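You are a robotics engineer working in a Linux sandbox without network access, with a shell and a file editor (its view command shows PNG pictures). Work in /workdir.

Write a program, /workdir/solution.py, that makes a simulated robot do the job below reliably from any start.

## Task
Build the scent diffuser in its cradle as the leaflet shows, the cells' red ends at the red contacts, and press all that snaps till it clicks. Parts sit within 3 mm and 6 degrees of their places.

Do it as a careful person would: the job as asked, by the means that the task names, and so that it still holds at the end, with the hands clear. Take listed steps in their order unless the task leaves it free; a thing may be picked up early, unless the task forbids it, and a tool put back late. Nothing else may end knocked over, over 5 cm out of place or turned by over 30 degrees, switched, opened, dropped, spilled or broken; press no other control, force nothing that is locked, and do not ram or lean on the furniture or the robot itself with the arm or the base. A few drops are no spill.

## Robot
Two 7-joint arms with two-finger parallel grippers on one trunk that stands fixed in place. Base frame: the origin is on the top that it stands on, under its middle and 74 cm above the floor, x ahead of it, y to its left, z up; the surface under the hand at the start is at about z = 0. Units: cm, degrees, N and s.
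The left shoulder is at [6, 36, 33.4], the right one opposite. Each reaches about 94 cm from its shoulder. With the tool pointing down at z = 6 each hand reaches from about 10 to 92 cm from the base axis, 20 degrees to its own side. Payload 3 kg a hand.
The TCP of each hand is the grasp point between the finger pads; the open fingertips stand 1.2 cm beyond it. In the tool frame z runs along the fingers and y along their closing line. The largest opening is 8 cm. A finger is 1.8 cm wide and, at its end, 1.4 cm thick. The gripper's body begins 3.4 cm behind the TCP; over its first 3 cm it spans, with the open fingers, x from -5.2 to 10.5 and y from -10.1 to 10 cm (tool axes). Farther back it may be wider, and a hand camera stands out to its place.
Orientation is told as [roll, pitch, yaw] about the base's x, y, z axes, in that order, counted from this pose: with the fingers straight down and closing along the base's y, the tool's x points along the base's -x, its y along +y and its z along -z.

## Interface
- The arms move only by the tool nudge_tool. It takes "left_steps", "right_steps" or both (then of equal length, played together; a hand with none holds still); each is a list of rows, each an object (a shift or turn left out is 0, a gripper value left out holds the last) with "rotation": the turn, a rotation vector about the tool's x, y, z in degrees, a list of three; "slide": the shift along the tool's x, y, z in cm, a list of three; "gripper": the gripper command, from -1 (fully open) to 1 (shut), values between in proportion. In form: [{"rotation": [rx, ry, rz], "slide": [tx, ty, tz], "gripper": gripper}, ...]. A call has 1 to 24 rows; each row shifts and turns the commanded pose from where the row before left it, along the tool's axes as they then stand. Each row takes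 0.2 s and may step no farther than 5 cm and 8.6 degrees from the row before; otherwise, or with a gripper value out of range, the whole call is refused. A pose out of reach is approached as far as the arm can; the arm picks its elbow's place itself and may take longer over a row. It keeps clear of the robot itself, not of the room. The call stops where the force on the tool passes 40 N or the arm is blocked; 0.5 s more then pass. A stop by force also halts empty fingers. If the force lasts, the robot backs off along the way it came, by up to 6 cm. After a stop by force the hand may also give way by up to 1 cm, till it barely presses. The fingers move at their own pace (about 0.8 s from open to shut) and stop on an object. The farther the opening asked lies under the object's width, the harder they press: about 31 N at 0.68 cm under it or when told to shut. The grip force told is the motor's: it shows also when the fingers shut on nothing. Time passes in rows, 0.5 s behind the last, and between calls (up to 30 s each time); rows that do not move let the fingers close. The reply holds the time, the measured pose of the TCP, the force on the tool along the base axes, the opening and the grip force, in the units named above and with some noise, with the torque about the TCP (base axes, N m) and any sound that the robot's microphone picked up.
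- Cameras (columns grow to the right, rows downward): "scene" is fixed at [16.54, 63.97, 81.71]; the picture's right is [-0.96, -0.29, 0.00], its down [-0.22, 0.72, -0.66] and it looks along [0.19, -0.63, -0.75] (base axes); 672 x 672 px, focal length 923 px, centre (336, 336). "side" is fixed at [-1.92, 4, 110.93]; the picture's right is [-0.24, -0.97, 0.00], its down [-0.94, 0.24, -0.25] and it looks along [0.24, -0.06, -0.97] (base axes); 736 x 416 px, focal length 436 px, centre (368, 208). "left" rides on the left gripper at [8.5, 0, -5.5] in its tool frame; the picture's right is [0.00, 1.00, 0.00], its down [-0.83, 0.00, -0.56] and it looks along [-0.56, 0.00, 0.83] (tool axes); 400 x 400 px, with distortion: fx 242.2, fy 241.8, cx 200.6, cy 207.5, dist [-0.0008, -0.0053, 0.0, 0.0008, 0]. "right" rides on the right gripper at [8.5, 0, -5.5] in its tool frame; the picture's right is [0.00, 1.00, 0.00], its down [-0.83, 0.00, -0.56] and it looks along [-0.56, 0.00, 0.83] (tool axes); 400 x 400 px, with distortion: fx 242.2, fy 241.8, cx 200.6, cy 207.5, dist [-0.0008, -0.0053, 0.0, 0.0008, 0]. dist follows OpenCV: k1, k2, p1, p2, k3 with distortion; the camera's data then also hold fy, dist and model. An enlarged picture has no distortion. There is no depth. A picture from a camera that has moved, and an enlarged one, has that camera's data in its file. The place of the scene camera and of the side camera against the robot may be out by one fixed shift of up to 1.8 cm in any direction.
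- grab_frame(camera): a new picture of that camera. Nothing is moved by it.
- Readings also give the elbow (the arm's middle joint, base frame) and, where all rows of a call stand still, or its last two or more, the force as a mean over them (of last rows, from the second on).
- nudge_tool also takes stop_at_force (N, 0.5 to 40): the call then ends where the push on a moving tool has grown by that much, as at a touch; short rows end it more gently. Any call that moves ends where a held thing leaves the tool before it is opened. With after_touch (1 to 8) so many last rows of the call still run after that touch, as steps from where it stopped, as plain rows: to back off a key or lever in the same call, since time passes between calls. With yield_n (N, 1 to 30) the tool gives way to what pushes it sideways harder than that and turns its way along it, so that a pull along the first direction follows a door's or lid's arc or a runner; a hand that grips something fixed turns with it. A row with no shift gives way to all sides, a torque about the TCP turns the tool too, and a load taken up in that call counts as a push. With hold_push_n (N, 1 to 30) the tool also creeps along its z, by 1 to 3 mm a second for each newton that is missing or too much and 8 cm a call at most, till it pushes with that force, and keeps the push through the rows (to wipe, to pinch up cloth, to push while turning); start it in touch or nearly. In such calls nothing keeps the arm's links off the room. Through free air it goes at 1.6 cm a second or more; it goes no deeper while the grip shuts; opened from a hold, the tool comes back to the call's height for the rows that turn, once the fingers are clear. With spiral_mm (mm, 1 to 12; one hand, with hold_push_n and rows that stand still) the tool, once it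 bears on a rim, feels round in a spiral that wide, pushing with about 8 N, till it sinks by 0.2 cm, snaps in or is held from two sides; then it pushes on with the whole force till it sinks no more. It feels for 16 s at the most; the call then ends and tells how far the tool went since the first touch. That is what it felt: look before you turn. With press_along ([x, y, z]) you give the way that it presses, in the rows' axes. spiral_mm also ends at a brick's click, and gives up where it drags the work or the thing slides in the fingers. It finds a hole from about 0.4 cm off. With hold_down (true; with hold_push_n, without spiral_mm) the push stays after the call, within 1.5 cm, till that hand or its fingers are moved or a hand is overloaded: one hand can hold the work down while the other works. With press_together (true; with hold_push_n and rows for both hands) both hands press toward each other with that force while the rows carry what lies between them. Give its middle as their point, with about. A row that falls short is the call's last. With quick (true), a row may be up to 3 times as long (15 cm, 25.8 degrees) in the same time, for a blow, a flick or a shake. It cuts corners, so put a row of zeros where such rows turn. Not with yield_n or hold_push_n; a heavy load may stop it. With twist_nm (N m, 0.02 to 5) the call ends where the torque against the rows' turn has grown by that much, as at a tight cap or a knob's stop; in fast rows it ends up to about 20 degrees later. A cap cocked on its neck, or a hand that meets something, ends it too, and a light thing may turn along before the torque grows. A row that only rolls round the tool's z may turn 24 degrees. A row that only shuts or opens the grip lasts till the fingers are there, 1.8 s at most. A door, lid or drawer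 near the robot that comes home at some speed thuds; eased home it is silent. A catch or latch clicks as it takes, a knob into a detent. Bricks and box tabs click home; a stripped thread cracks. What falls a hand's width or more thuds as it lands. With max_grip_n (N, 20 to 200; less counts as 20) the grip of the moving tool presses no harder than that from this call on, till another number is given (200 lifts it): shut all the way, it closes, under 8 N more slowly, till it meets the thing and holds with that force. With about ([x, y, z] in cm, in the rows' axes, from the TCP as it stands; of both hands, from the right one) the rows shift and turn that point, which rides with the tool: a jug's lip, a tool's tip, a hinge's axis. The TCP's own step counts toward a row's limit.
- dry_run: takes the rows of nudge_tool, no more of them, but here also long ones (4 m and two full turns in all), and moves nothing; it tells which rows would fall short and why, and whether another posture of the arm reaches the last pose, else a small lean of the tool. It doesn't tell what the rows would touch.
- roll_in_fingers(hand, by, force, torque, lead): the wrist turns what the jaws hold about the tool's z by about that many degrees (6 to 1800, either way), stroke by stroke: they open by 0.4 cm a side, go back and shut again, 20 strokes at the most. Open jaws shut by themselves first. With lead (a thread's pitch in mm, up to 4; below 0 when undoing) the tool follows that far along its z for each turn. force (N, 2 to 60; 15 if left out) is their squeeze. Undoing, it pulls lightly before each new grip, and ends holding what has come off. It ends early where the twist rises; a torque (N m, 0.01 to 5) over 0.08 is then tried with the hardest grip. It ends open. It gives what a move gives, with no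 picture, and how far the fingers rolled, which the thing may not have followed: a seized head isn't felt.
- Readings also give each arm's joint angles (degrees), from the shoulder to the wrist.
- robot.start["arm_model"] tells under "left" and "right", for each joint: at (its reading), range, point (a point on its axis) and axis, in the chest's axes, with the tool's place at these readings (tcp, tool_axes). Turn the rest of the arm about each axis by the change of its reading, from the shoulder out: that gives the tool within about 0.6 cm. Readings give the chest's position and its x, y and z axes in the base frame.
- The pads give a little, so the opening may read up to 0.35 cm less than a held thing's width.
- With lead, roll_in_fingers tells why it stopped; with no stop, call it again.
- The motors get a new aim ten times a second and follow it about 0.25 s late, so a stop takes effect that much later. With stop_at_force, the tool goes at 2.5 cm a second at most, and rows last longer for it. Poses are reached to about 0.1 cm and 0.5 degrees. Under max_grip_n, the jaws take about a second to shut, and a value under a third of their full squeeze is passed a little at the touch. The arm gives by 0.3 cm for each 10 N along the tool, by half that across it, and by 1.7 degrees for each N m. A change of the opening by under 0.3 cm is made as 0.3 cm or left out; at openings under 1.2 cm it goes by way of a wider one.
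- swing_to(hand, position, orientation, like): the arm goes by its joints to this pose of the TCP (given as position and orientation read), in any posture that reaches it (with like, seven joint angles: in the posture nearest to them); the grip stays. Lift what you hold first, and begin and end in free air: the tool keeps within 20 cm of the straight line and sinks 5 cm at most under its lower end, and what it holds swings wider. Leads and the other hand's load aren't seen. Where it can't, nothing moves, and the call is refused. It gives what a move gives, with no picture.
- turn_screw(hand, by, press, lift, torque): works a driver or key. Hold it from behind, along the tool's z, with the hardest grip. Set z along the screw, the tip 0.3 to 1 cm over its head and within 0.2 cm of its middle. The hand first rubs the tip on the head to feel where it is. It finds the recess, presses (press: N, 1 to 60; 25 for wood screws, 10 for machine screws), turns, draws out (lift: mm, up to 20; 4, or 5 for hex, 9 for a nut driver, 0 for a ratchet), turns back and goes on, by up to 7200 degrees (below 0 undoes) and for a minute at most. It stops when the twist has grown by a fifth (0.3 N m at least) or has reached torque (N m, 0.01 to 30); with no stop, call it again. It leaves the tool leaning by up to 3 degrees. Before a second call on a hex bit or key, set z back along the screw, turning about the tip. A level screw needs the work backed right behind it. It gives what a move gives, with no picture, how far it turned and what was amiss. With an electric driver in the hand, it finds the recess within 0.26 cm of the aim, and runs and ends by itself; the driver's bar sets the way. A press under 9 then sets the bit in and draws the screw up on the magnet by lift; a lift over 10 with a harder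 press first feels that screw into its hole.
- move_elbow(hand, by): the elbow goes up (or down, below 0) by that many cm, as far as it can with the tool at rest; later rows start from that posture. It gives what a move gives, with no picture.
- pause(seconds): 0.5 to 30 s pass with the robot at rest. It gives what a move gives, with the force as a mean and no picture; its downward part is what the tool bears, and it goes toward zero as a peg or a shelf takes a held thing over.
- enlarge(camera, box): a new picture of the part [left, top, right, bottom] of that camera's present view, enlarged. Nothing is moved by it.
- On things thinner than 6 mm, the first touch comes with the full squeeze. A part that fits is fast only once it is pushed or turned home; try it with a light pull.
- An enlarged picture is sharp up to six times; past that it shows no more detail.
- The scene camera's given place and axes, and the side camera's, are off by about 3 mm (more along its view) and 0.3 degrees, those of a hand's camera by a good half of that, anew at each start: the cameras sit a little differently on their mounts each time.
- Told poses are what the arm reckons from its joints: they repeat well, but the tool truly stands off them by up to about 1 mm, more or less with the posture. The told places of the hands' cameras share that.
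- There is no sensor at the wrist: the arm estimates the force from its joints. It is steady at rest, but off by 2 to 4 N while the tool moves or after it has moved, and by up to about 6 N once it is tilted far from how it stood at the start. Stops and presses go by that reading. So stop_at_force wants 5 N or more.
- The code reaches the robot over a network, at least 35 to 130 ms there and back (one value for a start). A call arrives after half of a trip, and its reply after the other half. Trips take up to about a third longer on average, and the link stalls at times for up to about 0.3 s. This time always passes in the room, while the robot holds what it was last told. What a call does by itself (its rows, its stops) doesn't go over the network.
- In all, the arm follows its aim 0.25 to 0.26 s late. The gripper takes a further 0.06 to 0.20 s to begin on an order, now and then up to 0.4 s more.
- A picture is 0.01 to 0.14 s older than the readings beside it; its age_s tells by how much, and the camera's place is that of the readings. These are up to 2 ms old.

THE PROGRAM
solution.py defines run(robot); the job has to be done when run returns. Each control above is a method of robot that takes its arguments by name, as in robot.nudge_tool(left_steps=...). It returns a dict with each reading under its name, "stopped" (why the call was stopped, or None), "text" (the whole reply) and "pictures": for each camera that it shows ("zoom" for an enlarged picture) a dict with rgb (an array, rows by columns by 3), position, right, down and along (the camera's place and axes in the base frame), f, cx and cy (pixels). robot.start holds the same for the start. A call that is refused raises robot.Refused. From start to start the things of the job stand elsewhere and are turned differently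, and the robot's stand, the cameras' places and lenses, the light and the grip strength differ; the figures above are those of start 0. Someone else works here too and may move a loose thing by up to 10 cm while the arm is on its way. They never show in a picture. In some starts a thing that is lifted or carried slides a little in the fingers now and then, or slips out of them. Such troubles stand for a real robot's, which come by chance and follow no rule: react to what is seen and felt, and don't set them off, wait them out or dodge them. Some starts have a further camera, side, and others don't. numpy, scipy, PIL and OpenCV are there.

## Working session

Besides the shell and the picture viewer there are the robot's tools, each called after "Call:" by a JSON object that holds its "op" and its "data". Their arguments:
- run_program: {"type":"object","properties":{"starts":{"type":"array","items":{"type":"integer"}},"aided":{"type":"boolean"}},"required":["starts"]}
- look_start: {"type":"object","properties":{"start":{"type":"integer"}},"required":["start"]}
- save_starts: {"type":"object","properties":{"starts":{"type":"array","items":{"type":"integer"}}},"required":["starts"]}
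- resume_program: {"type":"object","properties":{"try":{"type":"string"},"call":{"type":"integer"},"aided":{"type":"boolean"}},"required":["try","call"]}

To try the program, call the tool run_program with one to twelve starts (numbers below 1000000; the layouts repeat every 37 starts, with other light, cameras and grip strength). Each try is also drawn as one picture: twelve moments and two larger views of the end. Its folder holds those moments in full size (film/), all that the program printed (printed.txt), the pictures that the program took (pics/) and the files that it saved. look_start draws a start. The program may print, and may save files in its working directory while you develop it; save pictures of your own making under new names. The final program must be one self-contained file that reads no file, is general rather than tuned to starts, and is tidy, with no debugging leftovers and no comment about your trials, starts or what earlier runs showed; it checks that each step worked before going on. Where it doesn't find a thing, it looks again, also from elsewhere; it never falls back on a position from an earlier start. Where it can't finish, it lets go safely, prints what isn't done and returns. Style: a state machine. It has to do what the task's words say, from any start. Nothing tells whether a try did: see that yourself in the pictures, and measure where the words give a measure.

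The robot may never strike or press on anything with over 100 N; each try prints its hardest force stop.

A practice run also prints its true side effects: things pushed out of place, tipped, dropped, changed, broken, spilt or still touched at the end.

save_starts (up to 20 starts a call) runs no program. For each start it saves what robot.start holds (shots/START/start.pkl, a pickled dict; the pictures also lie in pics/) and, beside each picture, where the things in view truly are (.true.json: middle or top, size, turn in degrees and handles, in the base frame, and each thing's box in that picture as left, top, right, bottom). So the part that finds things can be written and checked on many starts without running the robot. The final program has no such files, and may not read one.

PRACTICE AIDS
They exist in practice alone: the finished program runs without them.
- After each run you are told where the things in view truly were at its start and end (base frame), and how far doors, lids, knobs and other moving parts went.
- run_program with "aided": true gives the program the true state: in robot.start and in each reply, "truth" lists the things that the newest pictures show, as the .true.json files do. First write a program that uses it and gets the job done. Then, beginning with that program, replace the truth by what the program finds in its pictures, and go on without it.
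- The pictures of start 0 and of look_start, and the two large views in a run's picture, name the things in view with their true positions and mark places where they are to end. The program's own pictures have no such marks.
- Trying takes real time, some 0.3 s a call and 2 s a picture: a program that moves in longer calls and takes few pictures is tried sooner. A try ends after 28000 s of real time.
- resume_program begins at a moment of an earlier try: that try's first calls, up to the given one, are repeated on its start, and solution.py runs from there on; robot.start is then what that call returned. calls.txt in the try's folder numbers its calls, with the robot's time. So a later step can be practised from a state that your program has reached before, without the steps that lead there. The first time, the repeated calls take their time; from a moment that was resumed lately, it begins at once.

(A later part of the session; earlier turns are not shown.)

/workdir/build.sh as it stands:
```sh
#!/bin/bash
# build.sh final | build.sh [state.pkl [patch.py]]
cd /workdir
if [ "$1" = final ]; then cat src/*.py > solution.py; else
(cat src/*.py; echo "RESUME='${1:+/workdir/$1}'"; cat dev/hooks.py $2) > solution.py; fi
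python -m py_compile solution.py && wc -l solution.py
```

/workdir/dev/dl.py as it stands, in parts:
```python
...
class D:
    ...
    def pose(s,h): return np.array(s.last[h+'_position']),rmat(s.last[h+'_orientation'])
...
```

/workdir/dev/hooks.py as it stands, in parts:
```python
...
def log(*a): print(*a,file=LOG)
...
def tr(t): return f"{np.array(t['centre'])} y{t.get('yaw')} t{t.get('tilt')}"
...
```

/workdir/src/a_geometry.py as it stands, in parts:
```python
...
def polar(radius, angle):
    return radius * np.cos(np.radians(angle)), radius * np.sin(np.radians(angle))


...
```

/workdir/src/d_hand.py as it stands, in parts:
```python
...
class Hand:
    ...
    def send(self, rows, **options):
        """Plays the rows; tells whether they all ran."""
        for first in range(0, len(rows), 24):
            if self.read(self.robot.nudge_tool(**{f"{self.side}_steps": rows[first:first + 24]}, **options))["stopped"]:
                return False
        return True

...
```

```bash
cd /workdir && sed -n 1,90p src/g_bench.py; cat src/e_kit.py; sed -n 68,126p src/d_hand.py
```

```text
# ----------------------------------------------------------------------------
# Where everything is, and how much room the hand has
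# ----------------------------------------------------------------------------

LEAFLET_SLOPE = 2.14
LARGEST_PATCH = 100   # of the table that one part hides from all views
ROOM_DOUBT = 0.5   # the room is known less exactly than the things, so it counts as this much nearer
TRUNK = Group((Shape().post(5.2, (0, 7)).box((-8, 7), both(2.8), (7, 10.7)), np.eye(4)),
              (Shape().lathe([(2, 0), (5, 36)]), frame((0, 0, 10), turn((0, -12, 0))))).skin[::2]
PEDESTAL = Shape().lathe([(8.3, 0), (8.3, 13), (6.6, 17), (6.6, 30)]).skin[::4]   # the room round an arm's foot


def run_sums(values, inside):
    """Along each row, the sum of the values since the row last was not inside."""
    total = np.cumsum(values, axis=1)
    return total - np.maximum.accumulate(np.where(inside, 0, total), axis=1)


class Room:
    """The table, and as points whatever stands on or behind it besides the known things."""

    def __init__(self, finder, things, hands):
        self.finder = finder
        self.masks = [self.open_table(picture, bits, things) for picture, bits in zip(finder.pictures, finder.bits)]
        self.grid = self.table_grid()
        self.bare = self.seen_through(self.grid, 0)
        patches = ndimage.label(~np.pad(self.bare, 1))[0][1:-1, 1:-1]
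        self.open = self.bare | (np.bincount(patches.ravel())[patches] * self.grid.cell ** 2 < LARGEST_PATCH)
        cells = self.grid.all_places()
        under_robot = np.any([np.linalg.norm(cells[..., :2] - hand.shoulder[:2], axis=2) < 24
                              for hand in hands], axis=0)
        under_robot |= np.linalg.norm(cells[..., :2], axis=2) < 15
        heights = self.heights(ndimage.binary_opening(~self.bare & ~under_robot, np.ones((2, 2))))
        heights[:, -1] = 60
        lowest = ndimage.minimum_filter(heights, 3)
        layers = [cells[::2][((heights >= z) & (lowest <= z))[::2]] + z * UP for z in range(1, 61)]
        self.points = np.vstack([TRUNK, *(PEDESTAL + hand.shoulder * (1, 1, 0) for hand in hands), *layers])
        del self.finder, self.masks

    @staticmethod
    def open_table(picture, bits, things):
        mask = ((bits & BITS["table"]) > 0).astype(np.uint8)
        for thing in things:
            pixels, depth = picture.project(thing.points())
            if depth.min() > 5:
                cv2.fillConvexPoly(mask, outline(pixels), 1, shift=4)
                cv2.polylines(mask, [outline(pixels)], True, 1, int(1.4 * picture.f / depth.mean()) + 1, shift=4)
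        return mask

    def seen_through(self, grid, z):
        return np.any([grid.lay(mask, picture, z) for picture, mask in zip(self.finder.pictures, self.masks)], axis=0)

    def table_grid(self):
        """A grid over the table top whose rows run away from the robot."""
        wide = Grid(flat(-60, -160), (200, 320), 0.5)
        labels, _ = ndimage.label(ndimage.binary_opening(self.seen_through(wide, 0), iterations=3))
        table = wide.places(*np.nonzero(labels == np.bincount(labels[labels > 0]).argmax()))
        middle, size, angle = cv2.minAreaRect(table[:, :2].astype(np.float32))
        size = np.array(size[::-1] if round(angle / 90) % 2 else size) - 3
        return Grid(flat(*middle, 0, wrapped(angle, 90)) @ flat(*(-size / 2)), size, 0.5)

    def heights(self, solid):
        """A leaflet leans back from its foot, a carton rises straight; neither is where the table shows through."""
        behind = run_sums(solid, solid) * self.grid.cell
        brown = np.sum([self.grid.lay(bits & BITS["orange"], picture, 0) > 0
                        for picture, bits in zip(self.finder.pictures, self.finder.bits)], axis=0) > 0
        carton = run_sums(brown & (behind < 2), solid) > 1
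        limit = ndimage.maximum_filter(np.where(carton, np.inf, LEAFLET_SLOPE * behind), (3, 1))
        heights = np.zeros(solid.shape)
        for z in range(29):
            solid = solid & (limit > z) & ~self.seen_through(self.grid, z)
            heights += solid
        return heights


def gap_between(boxes, pose, points):
    """The least distance, up to 3 cm, of the points from the boxes that ride with the pose; below 0 inside one."""
    local = carry(inverse(pose), points)
    local = local[((local > boxes[:, 0].min(0) - 3) & (local < boxes[:, 1].max(0) + 3)).all(1)]
    outside = np.maximum(boxes[:, 0] - local[:, None], local[:, None] - boxes[:, 1])
    distance = np.linalg.norm(np.maximum(outside, 0), axis=2) + np.minimum(outside.max(2), 0)
    return float(distance.min(initial=3.0))


def lowest_corners(boxes, pose):
    return pose[2, 3] + (boxes * pose[2, :3]).min(1).sum(1)


class Bench:

# ----------------------------------------------------------------------------
# What is known of each kind of thing, and the leaflet's steps
# ----------------------------------------------------------------------------

ALONG, ACROSS, FIFTHS = (0, 180), (90, 270), (0, 18, 36, 54)   # yaws of the tool
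LEANS = (0, -27, -22, -16, -8, 8, 15, 22, 30, 38, 46, 54)
END_OVER_END = frame((0, 0, 6.8), turn((180, 0, 0)))   # of the two tall parts, the bundle and the sleeve


@dataclass(eq=False)
class Grip:
    pose: np.ndarray  # of the tool, in the part's frame
    width: float
    final: bool       # whether the part can be put in its seat this way


def grips(point, width, yaws=(0,), slides=(0,), seating=range(-16, 31), deeper=0.0):
    """Ways to take a part at the point. Slid along x or at a lean unfit for seating, they only move it about."""
    found = []
    for yaw, lean, slide in itertools.product(yaws, LEANS, slides):
        final, (cosine, sine) = lean in seating and slide == 0, polar(1.0, lean)
        lift = FINGERTIP * (cosine - 1) + FINGER_WIDTH / 2 * abs(sine) - (0 if final else deeper)
        found.append(Grip(frame(np.add(point, (slide, 0, lift)), tool_axes(yaw, lean)), width, final))
    return found


def side_grips(width):
    """Ways to take a tall part from its side: near an end to stand it up or lay it down, in the middle to move it."""
    return [Grip(end @ frame((0, 0, height), tool_axes(0, lean)), width, False)
            for end in (np.eye(4), END_OVER_END) for height, lean in [(5.6, -44), (5.6, -36), (3.4, -90), (3.4, -70)]]


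def standing_or_lying(radius):
    return np.eye(4), frame((-3.4, 0, radius), LYING)


def lies(pose):
    """Whether a part in this pose is on its side."""
    return bool(abs(pose[2, 2]) < 0.7)


@dataclass(eq=False)
class Kind:
    name: str
    shape: Shape
    colour: str
    period: float = 0                         # the turn about z that leaves it the same; 0 where it is round
    grips: list = field(default_factory=list)
    marks: tuple = ()                         # patches that tell it apart: colour, middle, radius
    side_marks: tuple = ()                    # the same when it lies on its side
    rests: tuple = (np.eye(4),)               # the ways in which it may lie on the table
    squashed: float = 0                       # the width of a soft part in the grip
    grip_force: float = 200
    tumbles: bool = False                     # it is so short that a fall may leave it in any of its rests

    @cached_property
    def height(self):
        return self.shape.skin[:, 2].max()

    @cached_property
    def twins(self):
        """The moves that leave the part as it was."""
        return np.array([flat(yaw=yaw) for yaw in np.arange(0, 360, self.period or 15)])


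def small_kind(name, shape, colour, width, grip_height):
    """A short round part. Fallen over, it is taken toward the fingertips' corner that ends lowest as it is righted."""
    height = shape.skin[:, 2].max()
    on_side, on_head = frame((-height / 2, 0, width / 2), LYING), frame((0, 0, height), turn((0, 180, 0)))
    fallen = [Grip(inverse(rest) @ flat(*np.clip(-3 * grip.pose[:2, 2], -0.45, 0.45)) @ grip.pose, span, False)
              for rest, span, yaws in [(on_side, width, ALONG), (on_side, height, ACROSS), (on_head, width, ALONG)]
              for grip in grips((0, 0, grip_height - 0.1), span, yaws)]
    off_centre = [grip for grip in grips((0, 0, grip_height), width, slides=(-0.5, 0.5)) if grip.pose[2, 2] < -0.95]
    return Kind(name, shape, colour, 0, grips((0, 0, grip_height), width) + off_centre + fallen,
                rests=(np.eye(4), on_side, on_head), tumbles=True)


CRADLE = Kind("cradle", cradle_shape(), "white", 180, marks=[("dark", (a * 9.17, 0, 1.2), 0.25) for a in SIDES])
RACK = Kind("cell rack", rack_shape(), "white", 180,
            marks=[("dark", (a * 2.4, b * 1.6, 0.8), 0.25) for a in SIDES for b in SIDES])
CHASSIS = Kind("chassis", chassis_shape(), "grey", 360, grips((-0.5, 0, 1.47), 5.8, ALONG, (0, -4.5, 5.5), deeper=0.12),
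               marks=[("red", (-2.92, b * 1.1, 2.0), 0.4) for b in SIDES])
FAN = Kind("fan", fan_shape(), "dark", 90, grips((0, 0, 1.4), 4.0), marks=[("white", (0, 0, 1.0), 0.45)])
RETAINER = small_kind("fan retainer", button_shape(0.6, 0.9, 0.17), "orange", 1.2, 1.4)
BOARD = Kind("circuit board", board_shape(), "green", 360,
             grips((0, 0.45, 1.55), 1.36, ACROSS) + grips((0, -0.128, 1.5), 3.22, ALONG, seating=()),
             marks=[("pale", (0, 0.8, 1.16), 0.55)] + [("neutral", (a * 1.1, -1.3, 0.9), 0.35) for a in SIDES])
CELL = Kind("cell", cell_shape(), "lime", 360,
            grips((0, 0, 1.65), 1.42, ALONG, np.arange(-4, 5) / 2) + grips((0, 0, 1.5), 5.0, ACROSS, seating=()),
            marks=[("red", (1.8, 0, 1.1), 0.4)])
COVER = Kind("cover", cover_shape(), "white", 360, grips((0, 0, 2.4), 5.8, ALONG, (0, -5, 5)),
             marks=[("not white", (-5.6, 0, 2.9), 1.7)])
HATCH = Kind("battery hatch", hatch_shape(), "teal", 180,
             grips((0, 0, 2.03), 1.19) + grips((0, 0, 2.03), 2.7, (90,)), marks=[("teal", (0, 0, 1.6), 1.2)])
RED_CAP = small_kind("red key cap", button_shape(0.7, 1.1, 0.225), "red", 1.4, 1.4)
GREEN_CAP = small_kind("green key cap", button_shape(0.7, 1.1, 0.225), "green", 1.4, 1.4)
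KNOB = small_kind("speed knob", knob_shape(), "dark", 1.85, 1.5)
FILTER = Kind("filter pad", filter_shape(), "dark", 0, grips((0, 0, 1.7), 4.0, seating=range(-8, 9), deeper=0.35),
              marks=[("dark", (0, 0, 0.9), 0.6)], squashed=2.8, grip_force=20)
CUP = Kind("turret cup", cup_shape(), "teal", 72, grips((0, 0, 1.7), 5.5, FIFTHS))
BUNDLE = Kind("tube bundle", bundle_shape(), "pale", 72, grips((0, 0, 6.4), 3.96, (90, 126)) + side_grips(3.96),
              marks=[("pale", (0, 0, 6.8), 1.6)], rests=standing_or_lying(1.97),
              side_marks=[("orange", (*polar(2.07, angle), 3.93), 0) for angle in range(144, 217, 9)])
SLEEVE = Kind("clear sleeve", sleeve_shape(), "hazy", 0, grips((0, 0, 6.0), 5.52) + side_grips(5.52),
              rests=standing_or_lying(2.762), grip_force=20)
VENT_CAP = Kind("vent cap", vent_cap_shape(), "white", 72, grips((0, 0, 2.0), 5.53, FIFTHS))


@dataclass(eq=False)
class Step:
    kind: Kind
    seat: tuple           # in the chassis' frame
    depth: float          # how far the part goes in
    snaps: bool = True
    pushes: tuple = (8, 15, 21)   # the forces that are tried while the fingers hold it
    proud: float = 0.3    # how far above the seat it may rest before it is pushed home
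    straddle: float = 0   # the opening at which the fingertips bear on the part
    let_go: float = 0     # how far above the seat it is let go, where the fingers have no room to take it home


LEAFLET = [
    Step(CHASSIS, (0, 0, 0), 0.7, snaps=False, let_go=0.15),
    Step(FAN, (TURRET_X, 0, 1.4), 1.6, snaps=False, pushes=(10,)),
    Step(RETAINER, (TURRET_X + 1.6, 1.6, 2.4), 0.6),
    Step(RETAINER, (TURRET_X - 1.6, -1.6, 2.4), 0.6),
    Step(BOARD, (0, 0, 1.9), 0.7, snaps=False, pushes=(10,)),
    Step(CELL, (-5.6, 1.1, 1.5), 1.4, proud=0.7),
    Step(CELL, (-5.6, -1.1, 1.5), 1.4, let_go=1.05),
    Step(COVER, (0, 0, 0.8), 3.9, straddle=3.6),
    Step(HATCH, (-5.6, 0, 3.3), 0.5),
    Step(RED_CAP, (1.1, -1.3, 3.9), 0.8),
    Step(GREEN_CAP, (-1.1, -1.3, 3.9), 0.8),
    Step(KNOB, (0, 0.8, 3.9), 0.9),
    Step(FILTER, (TURRET_X, 0, 3.7), 0.5, snaps=False),
    Step(CUP, (TURRET_X, 0, 3.7), 0.9, straddle=3.6),
    Step(BUNDLE, (TURRET_X, 0, 4.88), 2.3, snaps=False, pushes=(10,)),
    Step(SLEEVE, (TURRET_X, 0, 5.6), 6.1, straddle=4.2),
    Step(VENT_CAP, (TURRET_X, 0, 11.83), 0.7),
]
CRADLE_FLOOR, COVER_TOP = 0.6, 2.9

# The sleeve's ends look alike, but the vent cap snaps into only one: the cap is tried lightly on the standing sleeve.
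TRIAL = Step(VENT_CAP, (0, 0, 6.1), 0.7)
PLUG_LENGTH = 0.6     # from the cap on the sleeve's rim down to its seat
CATCH_HEIGHT = 0.11   # how far above its seat it rests on the catch


@dataclass(eq=False)
class Thing:
    kind: Kind
    pose: np.ndarray
    rating: float = 1.0
    perched: bool = False   # it has fallen onto other things

    def points(self):
        return carry(self.pose, self.kind.shape.skin)

    def middle(self):
        return carry(self.pose, self.kind.height / 2 * UP)

    def upright(self):
        return self.pose[2, 2] > 0.9

    def is_near(self, seat):
        steps = np.array([step_between(seat, pose) for pose in self.pose @ self.kind.twins])
        return bool((np.linalg.norm(steps.reshape(-1, 2, 3), axis=2) < (1.0, 12)).all(1).any())

    def body(self):
        return self.kind.shape, self.pose
class Hand:
    def __init__(self, robot, side):
        self.robot, self.side, self.mount = robot, side, CAMERA_MOUNT
        self.shoulder = np.array(robot.start["chest position"]) + robot.start["arm_model"][side]["point"][0]
        self.outward = np.sign(self.shoulder[1])
        self.sense = robot.start["arm_model"][side]["axis"][0][2]
        self.roll_middle = -45.0 * self.outward
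        self.clicked, self.dropped, self.shunned = False, False, []
        self.read(robot.start)
        self.lens = robot.start["pictures"][side]
        self.camera_shift = self.lens["position"] - (self.pose @ CAMERA_MOUNT)[:3, 3]

    def read(self, reply):
        axes = Rotation.from_euler("xyz", reply[f"{self.side}_orientation"], degrees=True).as_matrix()
        self.pose = frame(reply[f"{self.side}_position"], axes @ POINTING_DOWN)
        self.opening, self.angles = reply[f"{self.side}_gripper_width"], reply[f"{self.side}_joint angles"]
        self.clicked |= any(word in str(reply.get("heard")) for word in ("snap", "click"))
        self.dropped |= "left the tool" in str(reply.get("stopped"))
        return reply

    # Moving

    def send(self, rows, **options):
        """Plays the rows; tells whether they all ran."""
        for first in range(0, len(rows), 24):
            if self.read(self.robot.nudge_tool(**{f"{self.side}_steps": rows[first:first + 24]}, **options))["stopped"]:
                return False
        return True

    def follow(self, poses, pace=4.0, **options):
        return self.send(rows_along(self.pose, poses, pace), **options)

    def reach(self, pose, pace=2.0, within=0.025, **options):
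        """Goes to the pose and takes out what the joints' friction leaves."""
        for _ in range(4):
            if not self.follow([pose], pace, **options) or (apart(self.pose, pose) < (within, 10 * within)).all():
                break
        return (apart(self.pose, pose) < (0.3, 2.0)).all()

    def rise(self, by, pace=1.5):
        return self.follow([raised(self.pose, by)], pace)

    def swing_high(self, pose):
        """A move well above everything on the table."""
        return self.follow(self.arc(self.round_shoulder(self.pose), self.round_shoulder(pose)), 4.8)

    def push(self, force, rows=6, **options):
        """Pushes straight down, however the tool leans."""
        return self.send([{}] * rows, hold_push_n=force, press_along=(-self.pose[2, :3]).tolist(), **options)

    def open_to(self, opening, **options):
        return self.send([{"gripper": float(np.clip(1 - 2 * opening / WIDE_OPEN, -1, 1))}], **options)

    def rest(self, seconds=0.5):
        self.read(self.robot.pause(seconds=seconds))

    def move_elbow(self, by):
        self.read(self.robot.move_elbow(hand=self.side, by=by))
```

```bash
cd /workdir && cat dev/hooks.py; ls runs/067_start4024 | head -60; cat dev/p_unw.py; cat dev/snaps.py
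```

```text
# development instrumentation, appended to the sources
import time,pickle,sys,os
np.set_printoptions(precision=2,suppress=True,linewidth=220)
LOG=open('log.txt','w',buffering=1); G={'n':0,'shot':0,'t':0,'quiet':0}
def log(*a): print(*a,file=LOG)
def draw(pic,bodies,blockers):
    im=np.clip(pic.rgb[:,:,::-1]*1.3,0,255).astype(np.uint8).copy()
    for sh,po in bodies:
        u=pic.project(visible_edges(sh,po,pic.eye,blockers)[0])[0]
        for q in u[pic.shows(u)]: cv2.circle(im,(int(q[0]*16),int(q[1]*16)),12,(0,255,255),-1,cv2.LINE_AA,4)
    return im
def pack(p): return dict(rgb=cv2.imencode('.png',p.rgb)[1],f=p.f,cx=p.centre[0]+.5,cy=p.centre[1]+.5,pose=p.pose,tool=p.hand[1],side='',opening=2*abs(p.hand[0].boxes[0][:,1]).min())
TN={'diffuser chassis':'chassis','small fan':'fan','battery cell':'cell','diffuser cover':'cover','scented tube bundle':'tube bundle'}
SEEN={}
def tr(t): return f"{np.array(t['centre'])} y{t.get('yaw')} t{t.get('tilt')}"
def watch(r,call):
    b=G.get('b'); T=r.get('truth')
    if not T or not b: return
    h=b.hand; names={}
    for t in T: names.setdefault(TN.get(t['name'],t['name']),[]).append(t)
    G['truth']=names; mine=None
    if h and h.side+'_position' in r: h.read(r)
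    if h and b.todo and b.held is not None and b.step.kind.name in names:
        mine=min(names[b.step.kind.name],key=lambda t:np.linalg.norm(t['centre']-h.pose[:3,3]))
        loc=carry(inverse(h.pose),mine['centre'])
        if call=='nudge_tool':
            if G.get('loc') is not None and np.linalg.norm(loc-G['loc'])>.24: log(f"     ~ slid #{G['n']} t{G['t']:.1f} (held {G['t']-G['t0']:.1f}s) {G['state']} {G['loc']} -> {loc} {tr(mine)} w{h.opening} tcp{h.pose[:3,3]}"); G['loc']=loc
            if G.get('loc') is None: G['loc']=loc; G['t0']=G['t']
    elif b.held is None: G['loc']=None
    for n,ts in names.items():
        if n in('stock box','wedge cap','parts tray') or n not in [s.kind.name for s in LEAFLET]+['diffuser cradle','cradle','cell rack','leaflet']: continue
        old=SEEN.setdefault(n,[])
        for t in ts:
            if 'centre' not in t: continue
            c=np.array(t['centre']); full=len(old)>=(2 if n in('cell','fan retainer') else 1)
            d=[np.linalg.norm(c-o['centre']) for o in old]
            if not full and min(d,default=9)>1: old.append(t); continue
            k=int(np.argmin(d))
            if t is mine: k=int(np.argmin([np.linalg.norm(h.pose[:3,3]-o['centre'])-99*o.get('mine',0) for o in old])); old[k]=dict(t,mine=1)
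            elif old[k].get('mine'): old[k]=t
            elif d[k]>.45: log(f"     ~ moved #{G['n']} {G['state']} {n} {tr(old[k])} -> {tr(t)}"); old[k]=t
def told(b,name,at):
    ts=G.get('truth',{}).get(name)
    if not ts: return ''
    t=min(ts,key=lambda t:np.linalg.norm(t['centre']-at))
    return f"{carry(inverse(b.bench.work),t['centre'])} y{wrapped(t['yaw']-heading(b.bench.work[:3,0])):.0f} t{t['tilt']}"
def dump(b):
    B=b.bench; L=lambda ts:[(t.kind.name,t.pose) for t in ts]; R=B.room
    pickle.dump(dict(todo=len(b.todo),trials=B.sleeve_trials,work=B.work,loose=L(B.loose),fixtures=L(B.fixtures),built=L(B.built),room=(R.grid.pose,R.grid.cell,R.grid.size,R.bare,R.points.astype(np.float32)),hand=b.hand and b.hand.side,
        hands=[{k:v for k,v in vars(h).items() if k not in('robot','reply')} for h in b.hands],start={k:START[k] for k in('chest position','arm_model')}),open(f"state_{G['n']}.pkl",'wb'))
def restore(robot,path):
    D=min((pickle.load(open('/workdir/'+p.replace('/workdir/',''),'rb')) for p in path.split(',')),key=lambda D:sum(np.linalg.norm(h['pose'][:3,3]-robot.start[h['side']+'_position']) for h in D['hands'])); K={k.name:k for k in globals().values() if isinstance(k,Kind)}; L=lambda ts:[Thing(K[n],p) for n,p in ts]
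    r=Rec(robot); r.start=dict(robot.pause(seconds=.5),**D['start'],pictures={h['side']:h['lens'] for h in D['hands']}); START.update(D['start']); b=Builder(r); B=b.bench
    for h,d in zip(b.hands,D['hands']): vars(h).update(d); h.read(r.start); b.hand=h if h.side==D['hand'] else b.hand
    b.todo=b.todo[17-D['todo']:]; B.work,B.loose,B.fixtures,B.built=D['work'],L(D['loose']),L(D['fixtures']),L(D['built'])
    B.sleeve_trials=D.get('trials',[]); R=B.room=Room.__new__(Room); R.grid=Grid.__new__(Grid); R.grid.pose,R.grid.cell,R.grid.size,R.bare,R.points=D['room']; R.open=R.bare; B.first_room=R
    return b
START={}
_read=Hand.read
def read(self,reply): self.reply=reply; return _read(self,reply)
Hand.read=read
class Rec:
    def __init__(s,robot): s._r=robot; s.start=robot.start; s.Refused=robot.Refused
    def __getattr__(s,k):
        f=getattr(s._r,k)
        def g(**a):
            G['n']+=1; r=f(**a); G['t']=r.get('time_s',G['t'])
            extra={k:v for k,v in r.items() if not(k.startswith(('left_','right_','chest','left ','right ')) or k in('text','pictures','truth','time_s','stopped','stops so far','hardest press of base, trunk or arm so far','taken','elbow','head pan, tilt') or 'times; it has' in k or k.startswith('stopped in'))}
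            if k=='dry_run':
                if 'fall short' in r['text']: log('     dry',len(list(a.values())[0]),r['text'].split('short: ')[1].split('; no clear')[0][:120])
            elif r['stopped'] or extra or 'hold_push_n' in a:
                b=G.get('b'); h=b and b.hand; ex=''
                if h and k=='nudge_tool':
                    h.read(r); ex=f"F{np.array(r[h.side+'_wrist_force'])} w{h.opening}"
                    if b.seat is not None and b.held is not None and G['state']=='insert': ex+=f" off{(h.pose@b.held)[:3,3]-b.seat[:3,3]}"
                    elif G['state']=='press': ex+=f" z{h.pose[2,3]-b.seat[2,3]:.2f}"
                st=(r['stopped'] or '').split(';')[0].replace('the force on the tool changed by as much as was asked','touch').replace('stopped in ','')
                log('     #',G['n'],'push %g'%a['hold_push_n'] if 'hold_push_n' in a else '',st[:120],str(extra)[:200] if extra else '',ex)
            if G.get('trace') and G['b'].hand and k in('nudge_tool','move_elbow','swing_to'): s_=G['b'].hand.side; log('       >',G['n'],k[:5],sys._getframe(3).f_code.co_name,np.array(r[s_+'_position']),np.array(r[s_+'_orientation']).round().astype(int),np.array(r[s_+'_joint angles']).round().astype(int))
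            watch(r,k)
            return r
        return g
_fit=fit_shape
def fit_shape(shape,pose,cov,pictures,blockers=()):
    F=_fit(shape,pose,cov,pictures,blockers)
    F.args=(shape,pose,cov,pictures,blockers)
    fr=sys._getframe(1)
    if fr.f_code.co_name!='<genexpr>' and fr.f_code.co_name not in('fit_propped','fit_perched'): report(F,fr.f_code.co_name)
    return F
_best=best_fit
def best_fit(fits,lead=0.0):
    fits=list(fits); F=_best(fits,lead); who=sys._getframe(1).f_code.co_name
    if who not in('fit_resting','<genexpr>'): report(F,who,f" #{[f is F for f in fits].index(True)} of {np.array([f.support for f in fits])}" if F is not fits[0] or F.support<.45 else '')
    return F
def report(F,who,more=''):
    shape,pose,cov,pictures,blockers=F.args
    if G['state'] not in('survey','search'):
        G['shot']+=1; b=G['b']; tag=f"{G['shot']:03d}_{b.step.kind.name.split()[-1] if b.todo else 'end'}_{G['state']}_{who.split('_')[-1].strip('<>')}"
        d=step_between(pose,F.pose)
        if 'held' in who: d=(d.reshape(2,3)@b.hand.pose[:3,:3]).ravel()
        log(f"    {tag} s{F.support:.2f} n{F.count} p{len(pictures)} d{d}{more}")
        if pictures:
            ims=[draw(p,[(shape,F.pose)],blockers) for p in pictures]; c=min(3,len(ims)); ims+=[0*ims[0]]*(-len(ims)%c)
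            cv2.imwrite(f'f{tag}.jpg',np.vstack([np.hstack(ims[i:i+c]) for i in range(0,len(ims),c)]))
            pickle.dump((pose,cov,F.pose,F.support,[pack(p) for p in pictures],[(getattr(sh,'name',None),po) for sh,po in blockers],[(t.kind.name,t.pose) for t in b.bench.built]),open(f'f{tag}.pkl','wb'))
_which=whichever_way_up
def whichever_way_up(kind,fit,*a):
    F=_which(kind,fit,*a); ts=G.get('truth',{}).get(kind.name,[]); t=ts and min(ts,key=lambda x:np.linalg.norm(x['centre']-F.pose[:3,3]))
    if F is not fit or F.pose[2,2]<.9 or (t and t['tilt']>20): log(f"    WAY {kind.name.split()[-1]} was {fit.evidence():.0f} t{angle_between(fit.pose[:3,2],UP):.0f} now {F.evidence():.0f} t{angle_between(F.pose[:3,2],UP):.0f} y{wrapped(heading(F.pose[:3,2])+90):.0f} at {carry(F.pose,kind.height/2*UP)}",t and tr(t))
    if F is not fit: report(F,'way')
    return F
_perched=fit_perched
def fit_perched(kind,poses,pictures,blockers):
    t0=time.process_time(); F=_perched(kind,poses,pictures,blockers); b=G['b']; report(F,'perched',f' of {len(poses)} in {time.process_time()-t0:.0f}s')
    mid=carry(F.pose,(0,0,kind.height/2)); ts=SEEN.get(kind.name,[]); now=G.get('truth',{}).get(kind.name)
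    log(f"  PERCH {kind.name.split()[-1]} s{F.support:.2f} at {mid} y{heading(F.pose[:3,0]):.0f} t{angle_between(F.pose[:3,2],UP):.0f} true",[tr(t) for t in now or ts],'' if now else 'unseen')
    pickle.dump(dict(kind=kind.name,poses=poses,pics=[pack(p) for p in pictures],others=[(t.kind.name,t.pose) for t in b.bench.placed()+b.bench.fixtures+b.bench.loose if t.kind is not kind or t not in b.bench.loose],truth=now or ts,seat=b.seat,lost=G.get('lost')),open(f"perch_{G['n']}.pkl",'wb'))
    return F
_perches=perches
def perches(lost,things): G['lost']=lost.pose; return _perches(lost,things)
_find=Finder.find
def find(self,kinds,*more):
    t0=time.process_time(); found=_find(self,kinds,*more); k=len([f for f in os.listdir('.') if f.startswith('survey')])
    if k<12: pickle.dump([[pack(p) for p in self.pictures[i:i+4]] for i in range(0,len(self.pictures),4)],open('survey.pkl' if not k else f'survey{k}.pkl','wb'))
    pickle.dump([(t.kind.name,t.pose) for t in found],open(f'found{k}.pkl','wb'))
    log(f'  found {len(found)}/{len(kinds)} in {time.process_time()-t0:.0f}s',' '.join(f"{t.kind.name.split()[-1]}({t.pose[0,3]:.0f},{t.pose[1,3]:.0f}){t.rating:.2f}" for t in found))
    return found
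Finder.find=find
def run(robot):
    START.update(robot.start); b=G['b']=restore(robot,RESUME) if RESUME else Builder(Rec(robot)); state=b.plan if RESUME else b.prepare; t0=time.time(); last=None
    if 'patch' in globals(): state=patch(b) or state
    while state:
        G['state']=state.__name__
        if b.todo and b.todo[0] is not last: last=b.todo[0]; log(f'== step {17-len(b.todo)} {last.kind.name} call {G["n"]} t {G["t"]:.0f} real {time.time()-t0:.0f}')
        try:
            name=state.__name__; kn=b.step.kind.name
            if name=='plan': dump(b)
            state=state()
            if name in('check','set_down'): log('    TRUE',kn,told(b,kn,b.hand.pose[:3,3]),'clicked' if b.hand.clicked else '')
            if name=='plan' and state==b.approach: p=b.pickup; T=p.tool(); log(f'  plan {b.step.kind.name.split()[-1]} {p.hand.side} cost {p.cost:.1f} at {T[:3,3]} yaw {tool_yaw(T):.0f} lean {angle_between(T[:3,2],-UP):.0f} final {p.grip.final}{" EARLY"*bool(b.early)} call {G["n"]}')
            if name=='try_on': log('    TRIAL',np.round(b.bench.sleeve_trials,3).tolist(),told(b,'clear sleeve',b.hand.pose[:3,3]))
            if name=='carry': d=b.destination; log(f'  carry cost {d.cost:.1f}','seat' if d.seat else f'stage {d.pose[:3,3]}',b.hand.reply[b.hand.side+'_joint angles'])
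        except Exception as m:
            if not isinstance(m,(Mishap,robot.Refused)): import traceback; log('  !! CRASH',traceback.format_exc())
            log(f'  !! {G["state"]}: {m} call {G["n"]} t {G["t"]:.0f}',b.hand and (b.hand.pose[:3,3],b.hand.opening,b.hand.reply[b.hand.side+'_joint angles'])); 
            state=b.after(m)
    log(f'END todo {len(b.todo)} call {G["n"]} t {G["t"]:.0f} real {time.time()-t0:.0f}')
    import resource; log('cpu',time.process_time(),'MB',resource.getrusage(0).ru_maxrss//1024)
calls.txt
f001_chassis_prepare_calibrate.jpg
f001_chassis_prepare_calibrate.pkl
f002_chassis_prepare_calibrate.jpg
f002_chassis_prepare_calibrate.pkl
f003_chassis_approach_at.jpg
f003_chassis_approach_at.pkl
f004_chassis_carry_held.jpg
f004_chassis_carry_held.pkl
f005_chassis_set_down_held.jpg
f005_chassis_set_down_held.pkl
f006_chassis_approach_at.jpg
f006_chassis_approach_at.pkl
f007_chassis_carry_held.jpg
f007_chassis_carry_held.pkl
f008_chassis_align_held.jpg
f008_chassis_align_held.pkl
f009_chassis_align_work.jpg
f009_chassis_align_work.pkl
f010_chassis_align_held.jpg
f010_chassis_align_held.pkl
f011_chassis_check_seat.jpg
f011_chassis_check_seat.pkl
f012_fan_approach_at.jpg
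f012_fan_approach_at.pkl
f013_fan_carry_held.jpg
f013_fan_carry_held.pkl
f014_fan_align_held.jpg
f014_fan_align_held.pkl
f015_fan_align_work.jpg
f015_fan_align_work.pkl
f016_fan_align_held.jpg
f016_fan_align_held.pkl
f017_fan_align_work.jpg
f017_fan_align_work.pkl
f018_fan_check_seat.jpg
f018_fan_check_seat.pkl
f019_retainer_approach_at.jpg
f019_retainer_approach_at.pkl
f020_retainer_carry_held.jpg
f020_retainer_carry_held.pkl
f021_retainer_align_held.jpg
f021_retainer_align_held.pkl
f022_retainer_align_work.jpg
f022_retainer_align_work.pkl
f023_retainer_align_held.jpg
f023_retainer_align_held.pkl
f024_retainer_align_work.jpg
f024_retainer_align_work.pkl
f025_retainer_approach_at.jpg
f025_retainer_approach_at.pkl
f026_retainer_approach_at.jpg
f026_retainer_approach_at.pkl
f027_retainer_approach_at.jpg
f027_retainer_approach_at.pkl
f028_retainer_approach_at.jpg
f028_retainer_approach_at.pkl
f029_retainer_carry_held.jpg
f029_retainer_carry_held.pkl
f030_retainer_align_held.jpg
def patch(b):
    h=b.hand; G['state']='x'; old=Hand.swing_to
    def s(self,pose,a):
        r=old(self,pose,a); log('  ',r,pose[:3,3],self.pose[:3,3],self.angles,self.opening); return r
    Hand.swing_to=s
    R=b.hands[1]
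    for q in ([55.7, 48.6, -137.7, 132.8, 30.5, 87.7, -29.8],[-152.7, 79.2, 131.7, 128.4, -52.8, 113.2, 52.9]):
        log([R.tool_at(a)[:3,3].round() for a in np.linspace(q,[32,*EASY_POSTURE],7)])
    h.unwind(b.parking(h))
    b.hand=None
    return b.finish
import sys,re,glob
for a in sys.argv[1:]:
  for d in sorted(glob.glob(f'/workdir/runs/{a}*')):
    out=[]; prev=''
    for l in open(d+'/log.txt'):
        if l.startswith('=='): step=l.split()[-7][:4]; prev=''
        m=re.search(r'# \d+ (push (\d+))?.*F\[ *(\S+) +(\S+) +(\S+) *\] w(\S+)',l)
        if m:
            if "'snap'" in l or "'heard': 'sn" in l: out.append(f"{step}:{prev}<{float(m[5]):.0f}{'p' if float(m[6])<.1 else ''}")
            prev=f"{float(m[5]):.0f}"
    print(d[-8:],' '.join(out))
```

```bash
cd /workdir && awk '$1>=388 && $1<=432' runs/067_start4024/log.txt | cut -c1-330 | head -90
```

```text
(no output)
```

```bash
cd /workdir && awk '/== step 2 /,/== step 4 /' runs/067_start4024/log.txt | cut -c1-220 | head -90; echo; awk '/== step 2 /,/== step 4 /' runs/067_start4006/log.txt | cut -c1-220 | head -70; ls runs/067_start4024/state*; ls runs/067_start4006/state*
```

```text
== step 2 fan retainer call 216 t 200 real 163
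  plan retainer left cost 0.2 at [38.81 17.35  1.4 ] yaw -165 lean 0 final True call 216
    019_retainer_approach_at s0.82 n129 p1 d[-0.04  0.11 -0.03  0.02  0.02 -0.  ]
    020_retainer_carry_held s0.81 n75 p1 d[ 0.07  0.02  0.09  0.09 -0.06 -0.  ]
  carry cost 0.3 seat [71.7, 10.3, -10.4, 156.2, 8.8, 13.8, -112.3]
    021_retainer_align_held s0.78 n76 p1 d[-0.14  0.02 -0.09 -0.01 -0.1  -0.  ]
    022_retainer_align_work s0.50 n790 p4 d[-0.03  0.06  0.   -0.07 -0.01  0.19]
    023_retainer_align_held s0.78 n74 p1 d[ 0.07 -0.02  0.    0.13  0.24  0.  ]
    024_retainer_align_work s0.56 n663 p4 d[ 0.01  0.   -0.02 -0.09  0.05 -0.06]
     # 255  row 7 (left hand): touch  F[-0.6  1.3  3. ] w1.08 off[-0.01 -0.    0.22]
     # 256 push 8   F[-1.9  1.9  7.9] w1.08 off[ 0.02 -0.03  0.21]
     # 257 push 15   F[-3.1  1.9 15.3] w1.08 off[ 0.04 -0.07  0.17]
     # 258 push 21  {'heard': 'snap'} F[-3.5  2.  17.8] w1.08 off[ 0.02 -0.07  0.08]
    TRUE fan retainer [7.1 1.6 3. ] y171 t0 clicked
== step 3 fan retainer call 262 t 246 real 199
  plan retainer left cost 1.8 at [57.13 35.63  1.51] yaw -105 lean 8 final True call 262
    025_retainer_approach_at s0.73 n130 p1 d[ 0.1   0.09  0.02 -0.    0.03 -0.  ]
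     # 271  row 24 (left hand): touch  F[-1.3 -1.8  0. ] w8.0
  !! grasp: the fingers didn't get round the part call 274 t 295 (array([57.34, 35.65,  8.73]), 8.0, [36.0, 25.2, -35.1, 130.8, 39.3, 36.4, -135.1])
  plan retainer left cost 1.9 at [57.22 34.17  1.53] yaw -75 lean 8 final True call 274
     # 279  row 2 (left hand): the force on the tool passed its limit at 56 N (the readings are from after the stop)  F[-3.7 -1.6  2.6] w8.0
  !! approach: the hand was stopped on its way call 279 t 328 (array([57.29, 34.17,  9.17]), 8.0, [29.8, 21.0, -26.1, 135.0, 43.7, 26.7, -110.0])
  found 14/14 in 23s cap(33,14)0.48 cap(37,-14)0.44 sleeve(51,-30)0.43 cap(34,19)0.43 cover(17,-10)0.42 hatch(19,33)0.41 bundle(27,-25)0.39 pad(13,-25)0.39 knob(37,-8)0.38 retainer(60,35)0.36 cell(40,12)0.34 cell(36,27)0
  plan retainer left cost 1.9 at [57.18 34.1   1.51] yaw -75 lean 8 final True call 331
    026_retainer_approach_at s0.79 n130 p1 d[ 0.06  0.05 -0.04  0.    0.06 -0.  ]
     # 339  row 3 (left hand): touch  F[-2.3 -0.4  1.5] w8.0
  !! grasp: the fingers didn't get round the part call 342 t 415 (array([57.25, 34.03, 12.32]), 8.0, [-17.6, 14.5, 18.3, 137.7, 9.6, 24.9, -84.6])
  plan retainer left cost 5.0 at [57.55 33.43  1.56] yaw -60 lean 16 final True call 342
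    027_retainer_approach_at s0.77 n130 p1 d[ 0.03 -0.01 -0.02  0.02  0.02 -0.  ]
     # 348  row 3 (left hand): touch  F[-4.  -1.6  4.6] w8.0
  !! grasp: the fingers didn't get round the part call 351 t 452 (array([57.87, 33.5 , 14.24]), 8.0, [-20.5, 11.9, 22.5, 139.7, 22.7, 20.4, -80.3])
  plan retainer left cost 5.3 at [57.28 35.69  1.57] yaw 75 lean 15 final True call 351
    028_retainer_approach_at s0.65 n130 p1 d[ 0.11  0.03  0.01  0.01 -0.   -0.  ]
     ~ moved #364 grasp fan retainer [60.2 35.   0.5] y139.0 t0 -> [57.4 35.7  0.5] y134.0 t1
    029_retainer_carry_held s0.81 n86 p1 d[-0.   -0.01  0.08  0.43  0.19  0.  ]
  carry cost 1.9 seat [8.1, 12.6, 49.0, 154.0, -19.4, 33.9, 15.3]
    030_retainer_align_held s0.75 n87 p1 d[-0.02 -0.03 -0.01  0.27 -0.08  0.  ]
    031_retainer_align_work s0.53 n731 p4 d[ 0.03 -0.11 -0.04 -0.04  0.1  -0.01]
    032_retainer_align_held s0.79 n87 p1 d[ 0.02  0.02 -0.01  0.15  0.25 -0.  ]
    033_retainer_align_work s0.52 n636 p4 d[-0.01  0.01 -0.01 -0.09  0.09  0.04]
     # 392  row 7 (left hand): touch  F[-0.5 -0.3  1.8] w1.08 off[0.   0.01 0.2 ]
     # 393 push 8   F[-1.7  1.6  9.6] w1.08 off[0.   0.01 0.18]
     # 394 push 15   F[-3.   3.6 17.2] w1.08 off[0.   0.01 0.16]
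     # 395 push 21   F[-3.5  4.6 21.2] w1.08 off[0.   0.01 0.15]
     # 405  row 7 (left hand): touch  F[-0.6 -2.2  1.6] w0.0 z2.56
     # 406 push 10   F[-1.1 -2.  10.7] w0.0 z2.51
     # 407 push 18   F[-0.3  1.1 18.3] w0.0 z2.42
     # 408 push 24   F[-2.8  2.4 23.1] w0.0 z2.41
     # 409 push 30   F[-4.3  3.6 30.3] w0.0 z2.39
    034_retainer_check_seat s0.79 n129 p1 d[-0.03  0.02  0.24  0.09  0.36  0.  ]
    TRUE fan retainer [ 3.89 -1.62  3.1 ] y92 t0 
     # 420  row 7 (left hand): touch  F[-1.  -0.1  2.6] w0.0 z2.55
     # 421 push 10   F[-1.9 -0.4  9.8] w0.0 z2.52
     # 422 push 18   F[-3.5  0.9 16.8] w0.0 z2.44
     # 423 push 24   F[-4.2  1.8 21.3] w0.0 z2.43
     # 424 push 30   F[-6.6  4.5 32.7] w0.0 z2.40
    035_retainer_check_seat s0.79 n129 p1 d[-0.01  0.01  0.22  0.09  0.34 -0.  ]
    TRUE fan retainer [ 3.89 -1.52  3.1 ] y92 t0 
== step 4 circuit board call 429 t 574 real 521

== step 2 fan retainer call 175 t 162 real 139
  plan retainer left cost 0.6 at [ 19.19 -19.34   1.6 ] yaw -120 lean 16 final True call 175
    016_retainer_approach_at s0.82 n119 p1 d[-0.19 -0.32 -0.02 -0.07  0.08  0.  ]
    017_retainer_carry_held s0.78 n72 p1 d[-0.06  0.05 -0.01 -0.09 -0.13  0.  ]
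  carry cost 2.0 seat [45.7, 53.9, 27.5, 84.9, -10.0, 40.0, -65.9]
    018_retainer_align_held s0.82 n71 p1 d[-0.02 -0.   -0.02 -0.1   0.01  0.  ]
    019_retainer_align_work s0.56 n838 p4 d[-0.09 -0.13  0.05 -0.02 -0.07  0.43]
    020_retainer_align_held s0.83 n71 p1 d[ 0.01 -0.03  0.03  0.04  0.06 -0.  ]
    021_retainer_align_work s0.57 n769 p4 d[-0.   -0.01  0.05  0.06  0.02  0.03]
     # 218  row 8 (left hand): touch  F[-0.3  1.  -0.1] w1.07 off[0.03 0.   0.14]
     # 219 push 8   F[-2.7  2.8  6.9] w1.07 off[ 0.03 -0.05  0.12]
     # 220 push 15   F[-4.5  6.9 14.5] w1.07 off[ 0.04 -0.05  0.11]
     # 221 push 21   F[-4.4  8.9 21.3] w1.07 off[ 0.05 -0.05  0.09]
     # 232 push 10   F[-1.4  7.  10.3] w0.0 z2.48
     # 233 push 18   F[-3.4  8.5 18.3] w0.0 z2.39
     # 234 push 24   F[-3.1 10.  23.6] w0.0 z2.38
     # 235 push 30   F[-4.3 12.4 29.3] w0.0 z2.35
     # 237   {'heard': 'snap'} F[-0.5  1.2  0.1] w0.0 z4.69
    TRUE fan retainer [7.04 1.59 3.  ] y34 t0 clicked
== step 3 fan retainer call 239 t 228 real 185
  plan retainer right cost 2.1 at [ 54.16 -35.52   1.69] yaw -180 lean 30 final True call 239
    022_retainer_approach_at s0.78 n128 p1 d[-0.28 -0.23 -0.06 -0.    0.03 -0.  ]
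    023_retainer_carry_held s0.80 n82 p1 d[ 0.03  0.03  0.03 -0.13 -0.01 -0.  ]
  carry cost 2.5 seat [-10.0, 0.1, 25.3, 166.2, -0.3, 43.4, -0.2]
    024_retainer_align_held s0.83 n83 p1 d[-0.01 -0.03 -0.05  0.17  0.02  0.  ]
    025_retainer_align_work s0.54 n790 p4 d[ 0.09  0.11 -0.03  0.09 -0.03 -0.67]
    026_retainer_align_held s0.81 n83 p1 d[-0.01  0.02  0.03 -0.06  0.01 -0.  ]
    027_retainer_align_work s0.54 n748 p4 d[-0.04 -0.02 -0.03  0.08 -0.05 -0.02]
     ~ slid #286 t285.4 (held 14.5s) align [-0.42 -0.02  1.03] -> [-0.66  0.03  0.97] [ 28.  -29.8   4.3] y38.0 t0 w1.05 tcp[ 27.91 -29.86   5.47]
     # 289  row 7 (right hand): touch  F[-0.8 -2.6  0.4] w1.05 off[ 0.01 -0.07  0.22]
     # 290 push 8   F[-0.5 -3.1  7.3] w1.05 off[ 0.02 -0.02  0.2 ]
     # 291 push 15   F[-3.4 -0.7 15.1] w1.05 off[ 0.03 -0.06  0.19]
     # 292 push 21  {'heard': 'snap'} F[-5.5 -3.2 24. ] w1.05 off[ 0.   -0.04  0.07]
    TRUE fan retainer [ 3.93 -1.49  3.  ] y128 t0 clicked
== step 4 circuit board call 296 t 299 real 233
runs/067_start4024/state_152.pkl
runs/067_start4024/state_216.pkl
runs/067_start4024/state_262.pkl
runs/067_start4024/state_274.pkl
runs/067_start4024/state_331.pkl
runs/067_start4024/state_342.pkl
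runs/067_start4024/state_351.pkl
runs/067_start4024/state_429.pkl
runs/067_start4024/state_51.pkl
runs/067_start4024/state_92.pkl
runs/067_start4006/state_113.pkl
runs/067_start4006/state_175.pkl
runs/067_start4006/state_239.pkl
runs/067_start4006/state_296.pkl
runs/067_start4006/state_51.pkl
```

```bash
cd /workdir && cat > dev/p_ret1.py <<'EOF'
def patch(b):
    h=b.hands[0]; b.hand=h; G['state']='x'; h.clicked=False
    def show(tag):
        ts=[tr(t) for t in G.get('truth',{}).get('fan retainer',[])]
        log(tag,h.reply['left_wrist_force'],h.reply['left_wrist_torque'],h.pose[:3,3].round(3).tolist(),h.clicked,h.reply['text'][-300:] if tag=='start' else '')
    show('start')
    for force in (21,21,26,26,30,30,34,34):
        f=np.array(h.reply['left_wrist_force'])*(1,1,0)
        sl=h.pose[:3,:3].T@(f*0.015)
        h.send([{'slide':sl.tolist()}]+[{}]*5,hold_push_n=min(force,30),press_along=(-h.pose[2,:3]).tolist())
        show(f'null {force}')
        if h.clicked: break
    b.hand=None
    return b.finish
EOF
./build.sh runs/067_start4024/state_351.pkl dev/p_ret1.py
```

```text
2571 solution.py
```

Call:
{"op": "resume_program", "data": {"try": "067_start4024", "call": 395, "aided": true}}

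```text
start 4024: the program ran to its end; ended at 535 s after 3 calls; force stops 1, the hardest at 56 N; side effects: df keeper0 is still touched; picture: runs/068_start4024/film.png
truly, at the start (base frame, cm): diffuser chassis middle [33.1, 49.1, 1.6], turned 36.0 degrees; small fan middle [16.8, 2.4, 0.5], turned 179.0 degrees; circuit board middle [39.6, 33.5, 1.4], turned -103.0 degrees; filter pad middle [13.2, -25.2, 0.5], turned -117.0 degrees; scented tube bundle middle [27.5, -25.1, 3.4], turned 118.0 degrees; fan retainer middle [60.2, 35.0, 0.5], turned 139.0 degrees; fan retainer middle [38.8, 17.5, 0.5], turned 81.0 degrees; battery cell middle [40.2, 11.8, 0.7], turned -169.0 degrees; battery cell middle [35.6, 26.9, 0.7], turned 147.0 degrees; diffuser cover middle [17.2, -10.0, 1.7], turned 147.0 degrees; battery hatch middle [19.4, 32.8, 0.8], turned -39.0 degrees; speed knob middle [36.8, -7.7, 0.8], turned 176.0 degrees; green key cap middle [34.4, 18.7, 0.6], turned 168.0 degrees; red key cap middle [33.2, 13.9, 0.6], turned 121.0 degrees; turret cup middle [32.7, -1.7, 1.7], turned -94.0 degrees; clear sleeve middle [49.5, -26.6, 2.8], turned -155.0 degrees
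truly, at the end (base frame, cm): diffuser chassis middle [24.5, 8.9, 2.1], turned -90.0 degrees; small fan middle [24.6, 3.4, 2.6], turned -90.0 degrees; circuit board middle [39.6, 33.5, 1.4], turned -103.0 degrees; fan retainer middle [22.9, 5.0, 3.6], turned 0.0 degrees; battery cell middle [40.2, 11.8, 0.7], turned -169.0 degrees; battery cell middle [35.6, 26.9, 0.7], turned 147.0 degrees; diffuser cover middle [17.2, -10.0, 1.7], turned 147.0 degrees; battery hatch middle [19.4, 32.8, 0.8], turned -39.0 degrees; speed knob middle [36.8, -7.7, 0.8], turned 176.0 degrees; green key cap middle [34.4, 18.7, 0.6], turned 168.0 degrees; red key cap middle [33.2, 13.9, 0.6], turned 121.0 degrees; turret cup middle [32.7, -1.7, 1.7], turned -94.0 degrees; clear sleeve middle [49.5, -26.6, 2.8], turned -155.0 degrees; vent cap middle [36.5, -13.9, 1.0], turned -112.0 degrees; leaflet middle [61.4, 9.9, 13.3], turned -90.0 degrees
Not done: fan retainer, circuit board, cell, cell, cover, battery hatch, red key cap, green key cap, speed knob, filter pad, turret cup, tube bundle, clear sleeve, vent cap
```

```bash
cd /workdir && cat runs/068_start4024/log.txt | cut -c1-600
```

```text
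start [-3.6, 4.6, 21.3] [0.13, 0.08, -0.07] [22.95, 5.04, 4.81] False .32, 0.04]
right_gripper_width: 8.0
right_grasp_force: 0.0
right_joint angles: [-61.7, -32.8, -2.4, 134.5, -1.6, 78.1, 1.8]
right_elbow: [0.91, -27.22, 64.4]
chest position: [0.01, 0.02, 33.4]
chest axes: [[1.0, 0.0, 0.0001], [0.0, 1.0, 0.0], [-0.0001, 0.0, 1.0]]
stops so far: 1, the hardest at 56 N
     # 1 push 21   F[-0.9  2.8 20. ] w1.08
null 21 [-0.9, 2.8, 20.0] [0.12, 0.02, -0.07] [22.93, 5.04, 4.81] False 
     # 2 push 21  {'heard': 'snap'} F[-2.5  2.2 20.8] w1.08
null 21 [-2.5, 2.2, 20.8] [0.09, 0.14, -0.03] [22.93, 5.04, 4.66] True 
== step 3 fan retainer call 2 t 535 real 4
END todo 14 call 2 t 535 real 4
cpu 0.53443164 MB 85
```

```bash
cd /workdir && cat > dev/p_ret2.py <<'EOF'
def patch(b):
    h=b.hands[0]; b.hand=h; G['state']='x'; h.clicked=False
    def show(tag):
        print(tag,h.reply['left_wrist_force'],h.reply['left_wrist_torque'],h.pose[:3,3].round(3).tolist(),h.clicked)
    show('start')
    for force,sway in ((21,0),(21,0),(21,.03),(21,.05),(21,.08),(26,.08),(30,.08)):
        path=[np.zeros(3)]+[np.array([*polar(sway,a),0]) for a in range(0,361,45)]+[np.zeros(3)]*3
        rows=[{'slide':(h.pose[:3,:3].T@d).tolist()} for d in np.diff(path,axis=0)]
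        h.send(rows,hold_push_n=min(force,30),press_along=(-h.pose[2,:3]).tolist())
        show(f'sway {force} {sway}')
        if h.clicked: break
    b.hand=None; b.todo=[]
    return b.finish
EOF
./build.sh runs/067_start4024/state_351.pkl dev/p_ret2.py
```

```text
2570 solution.py
```

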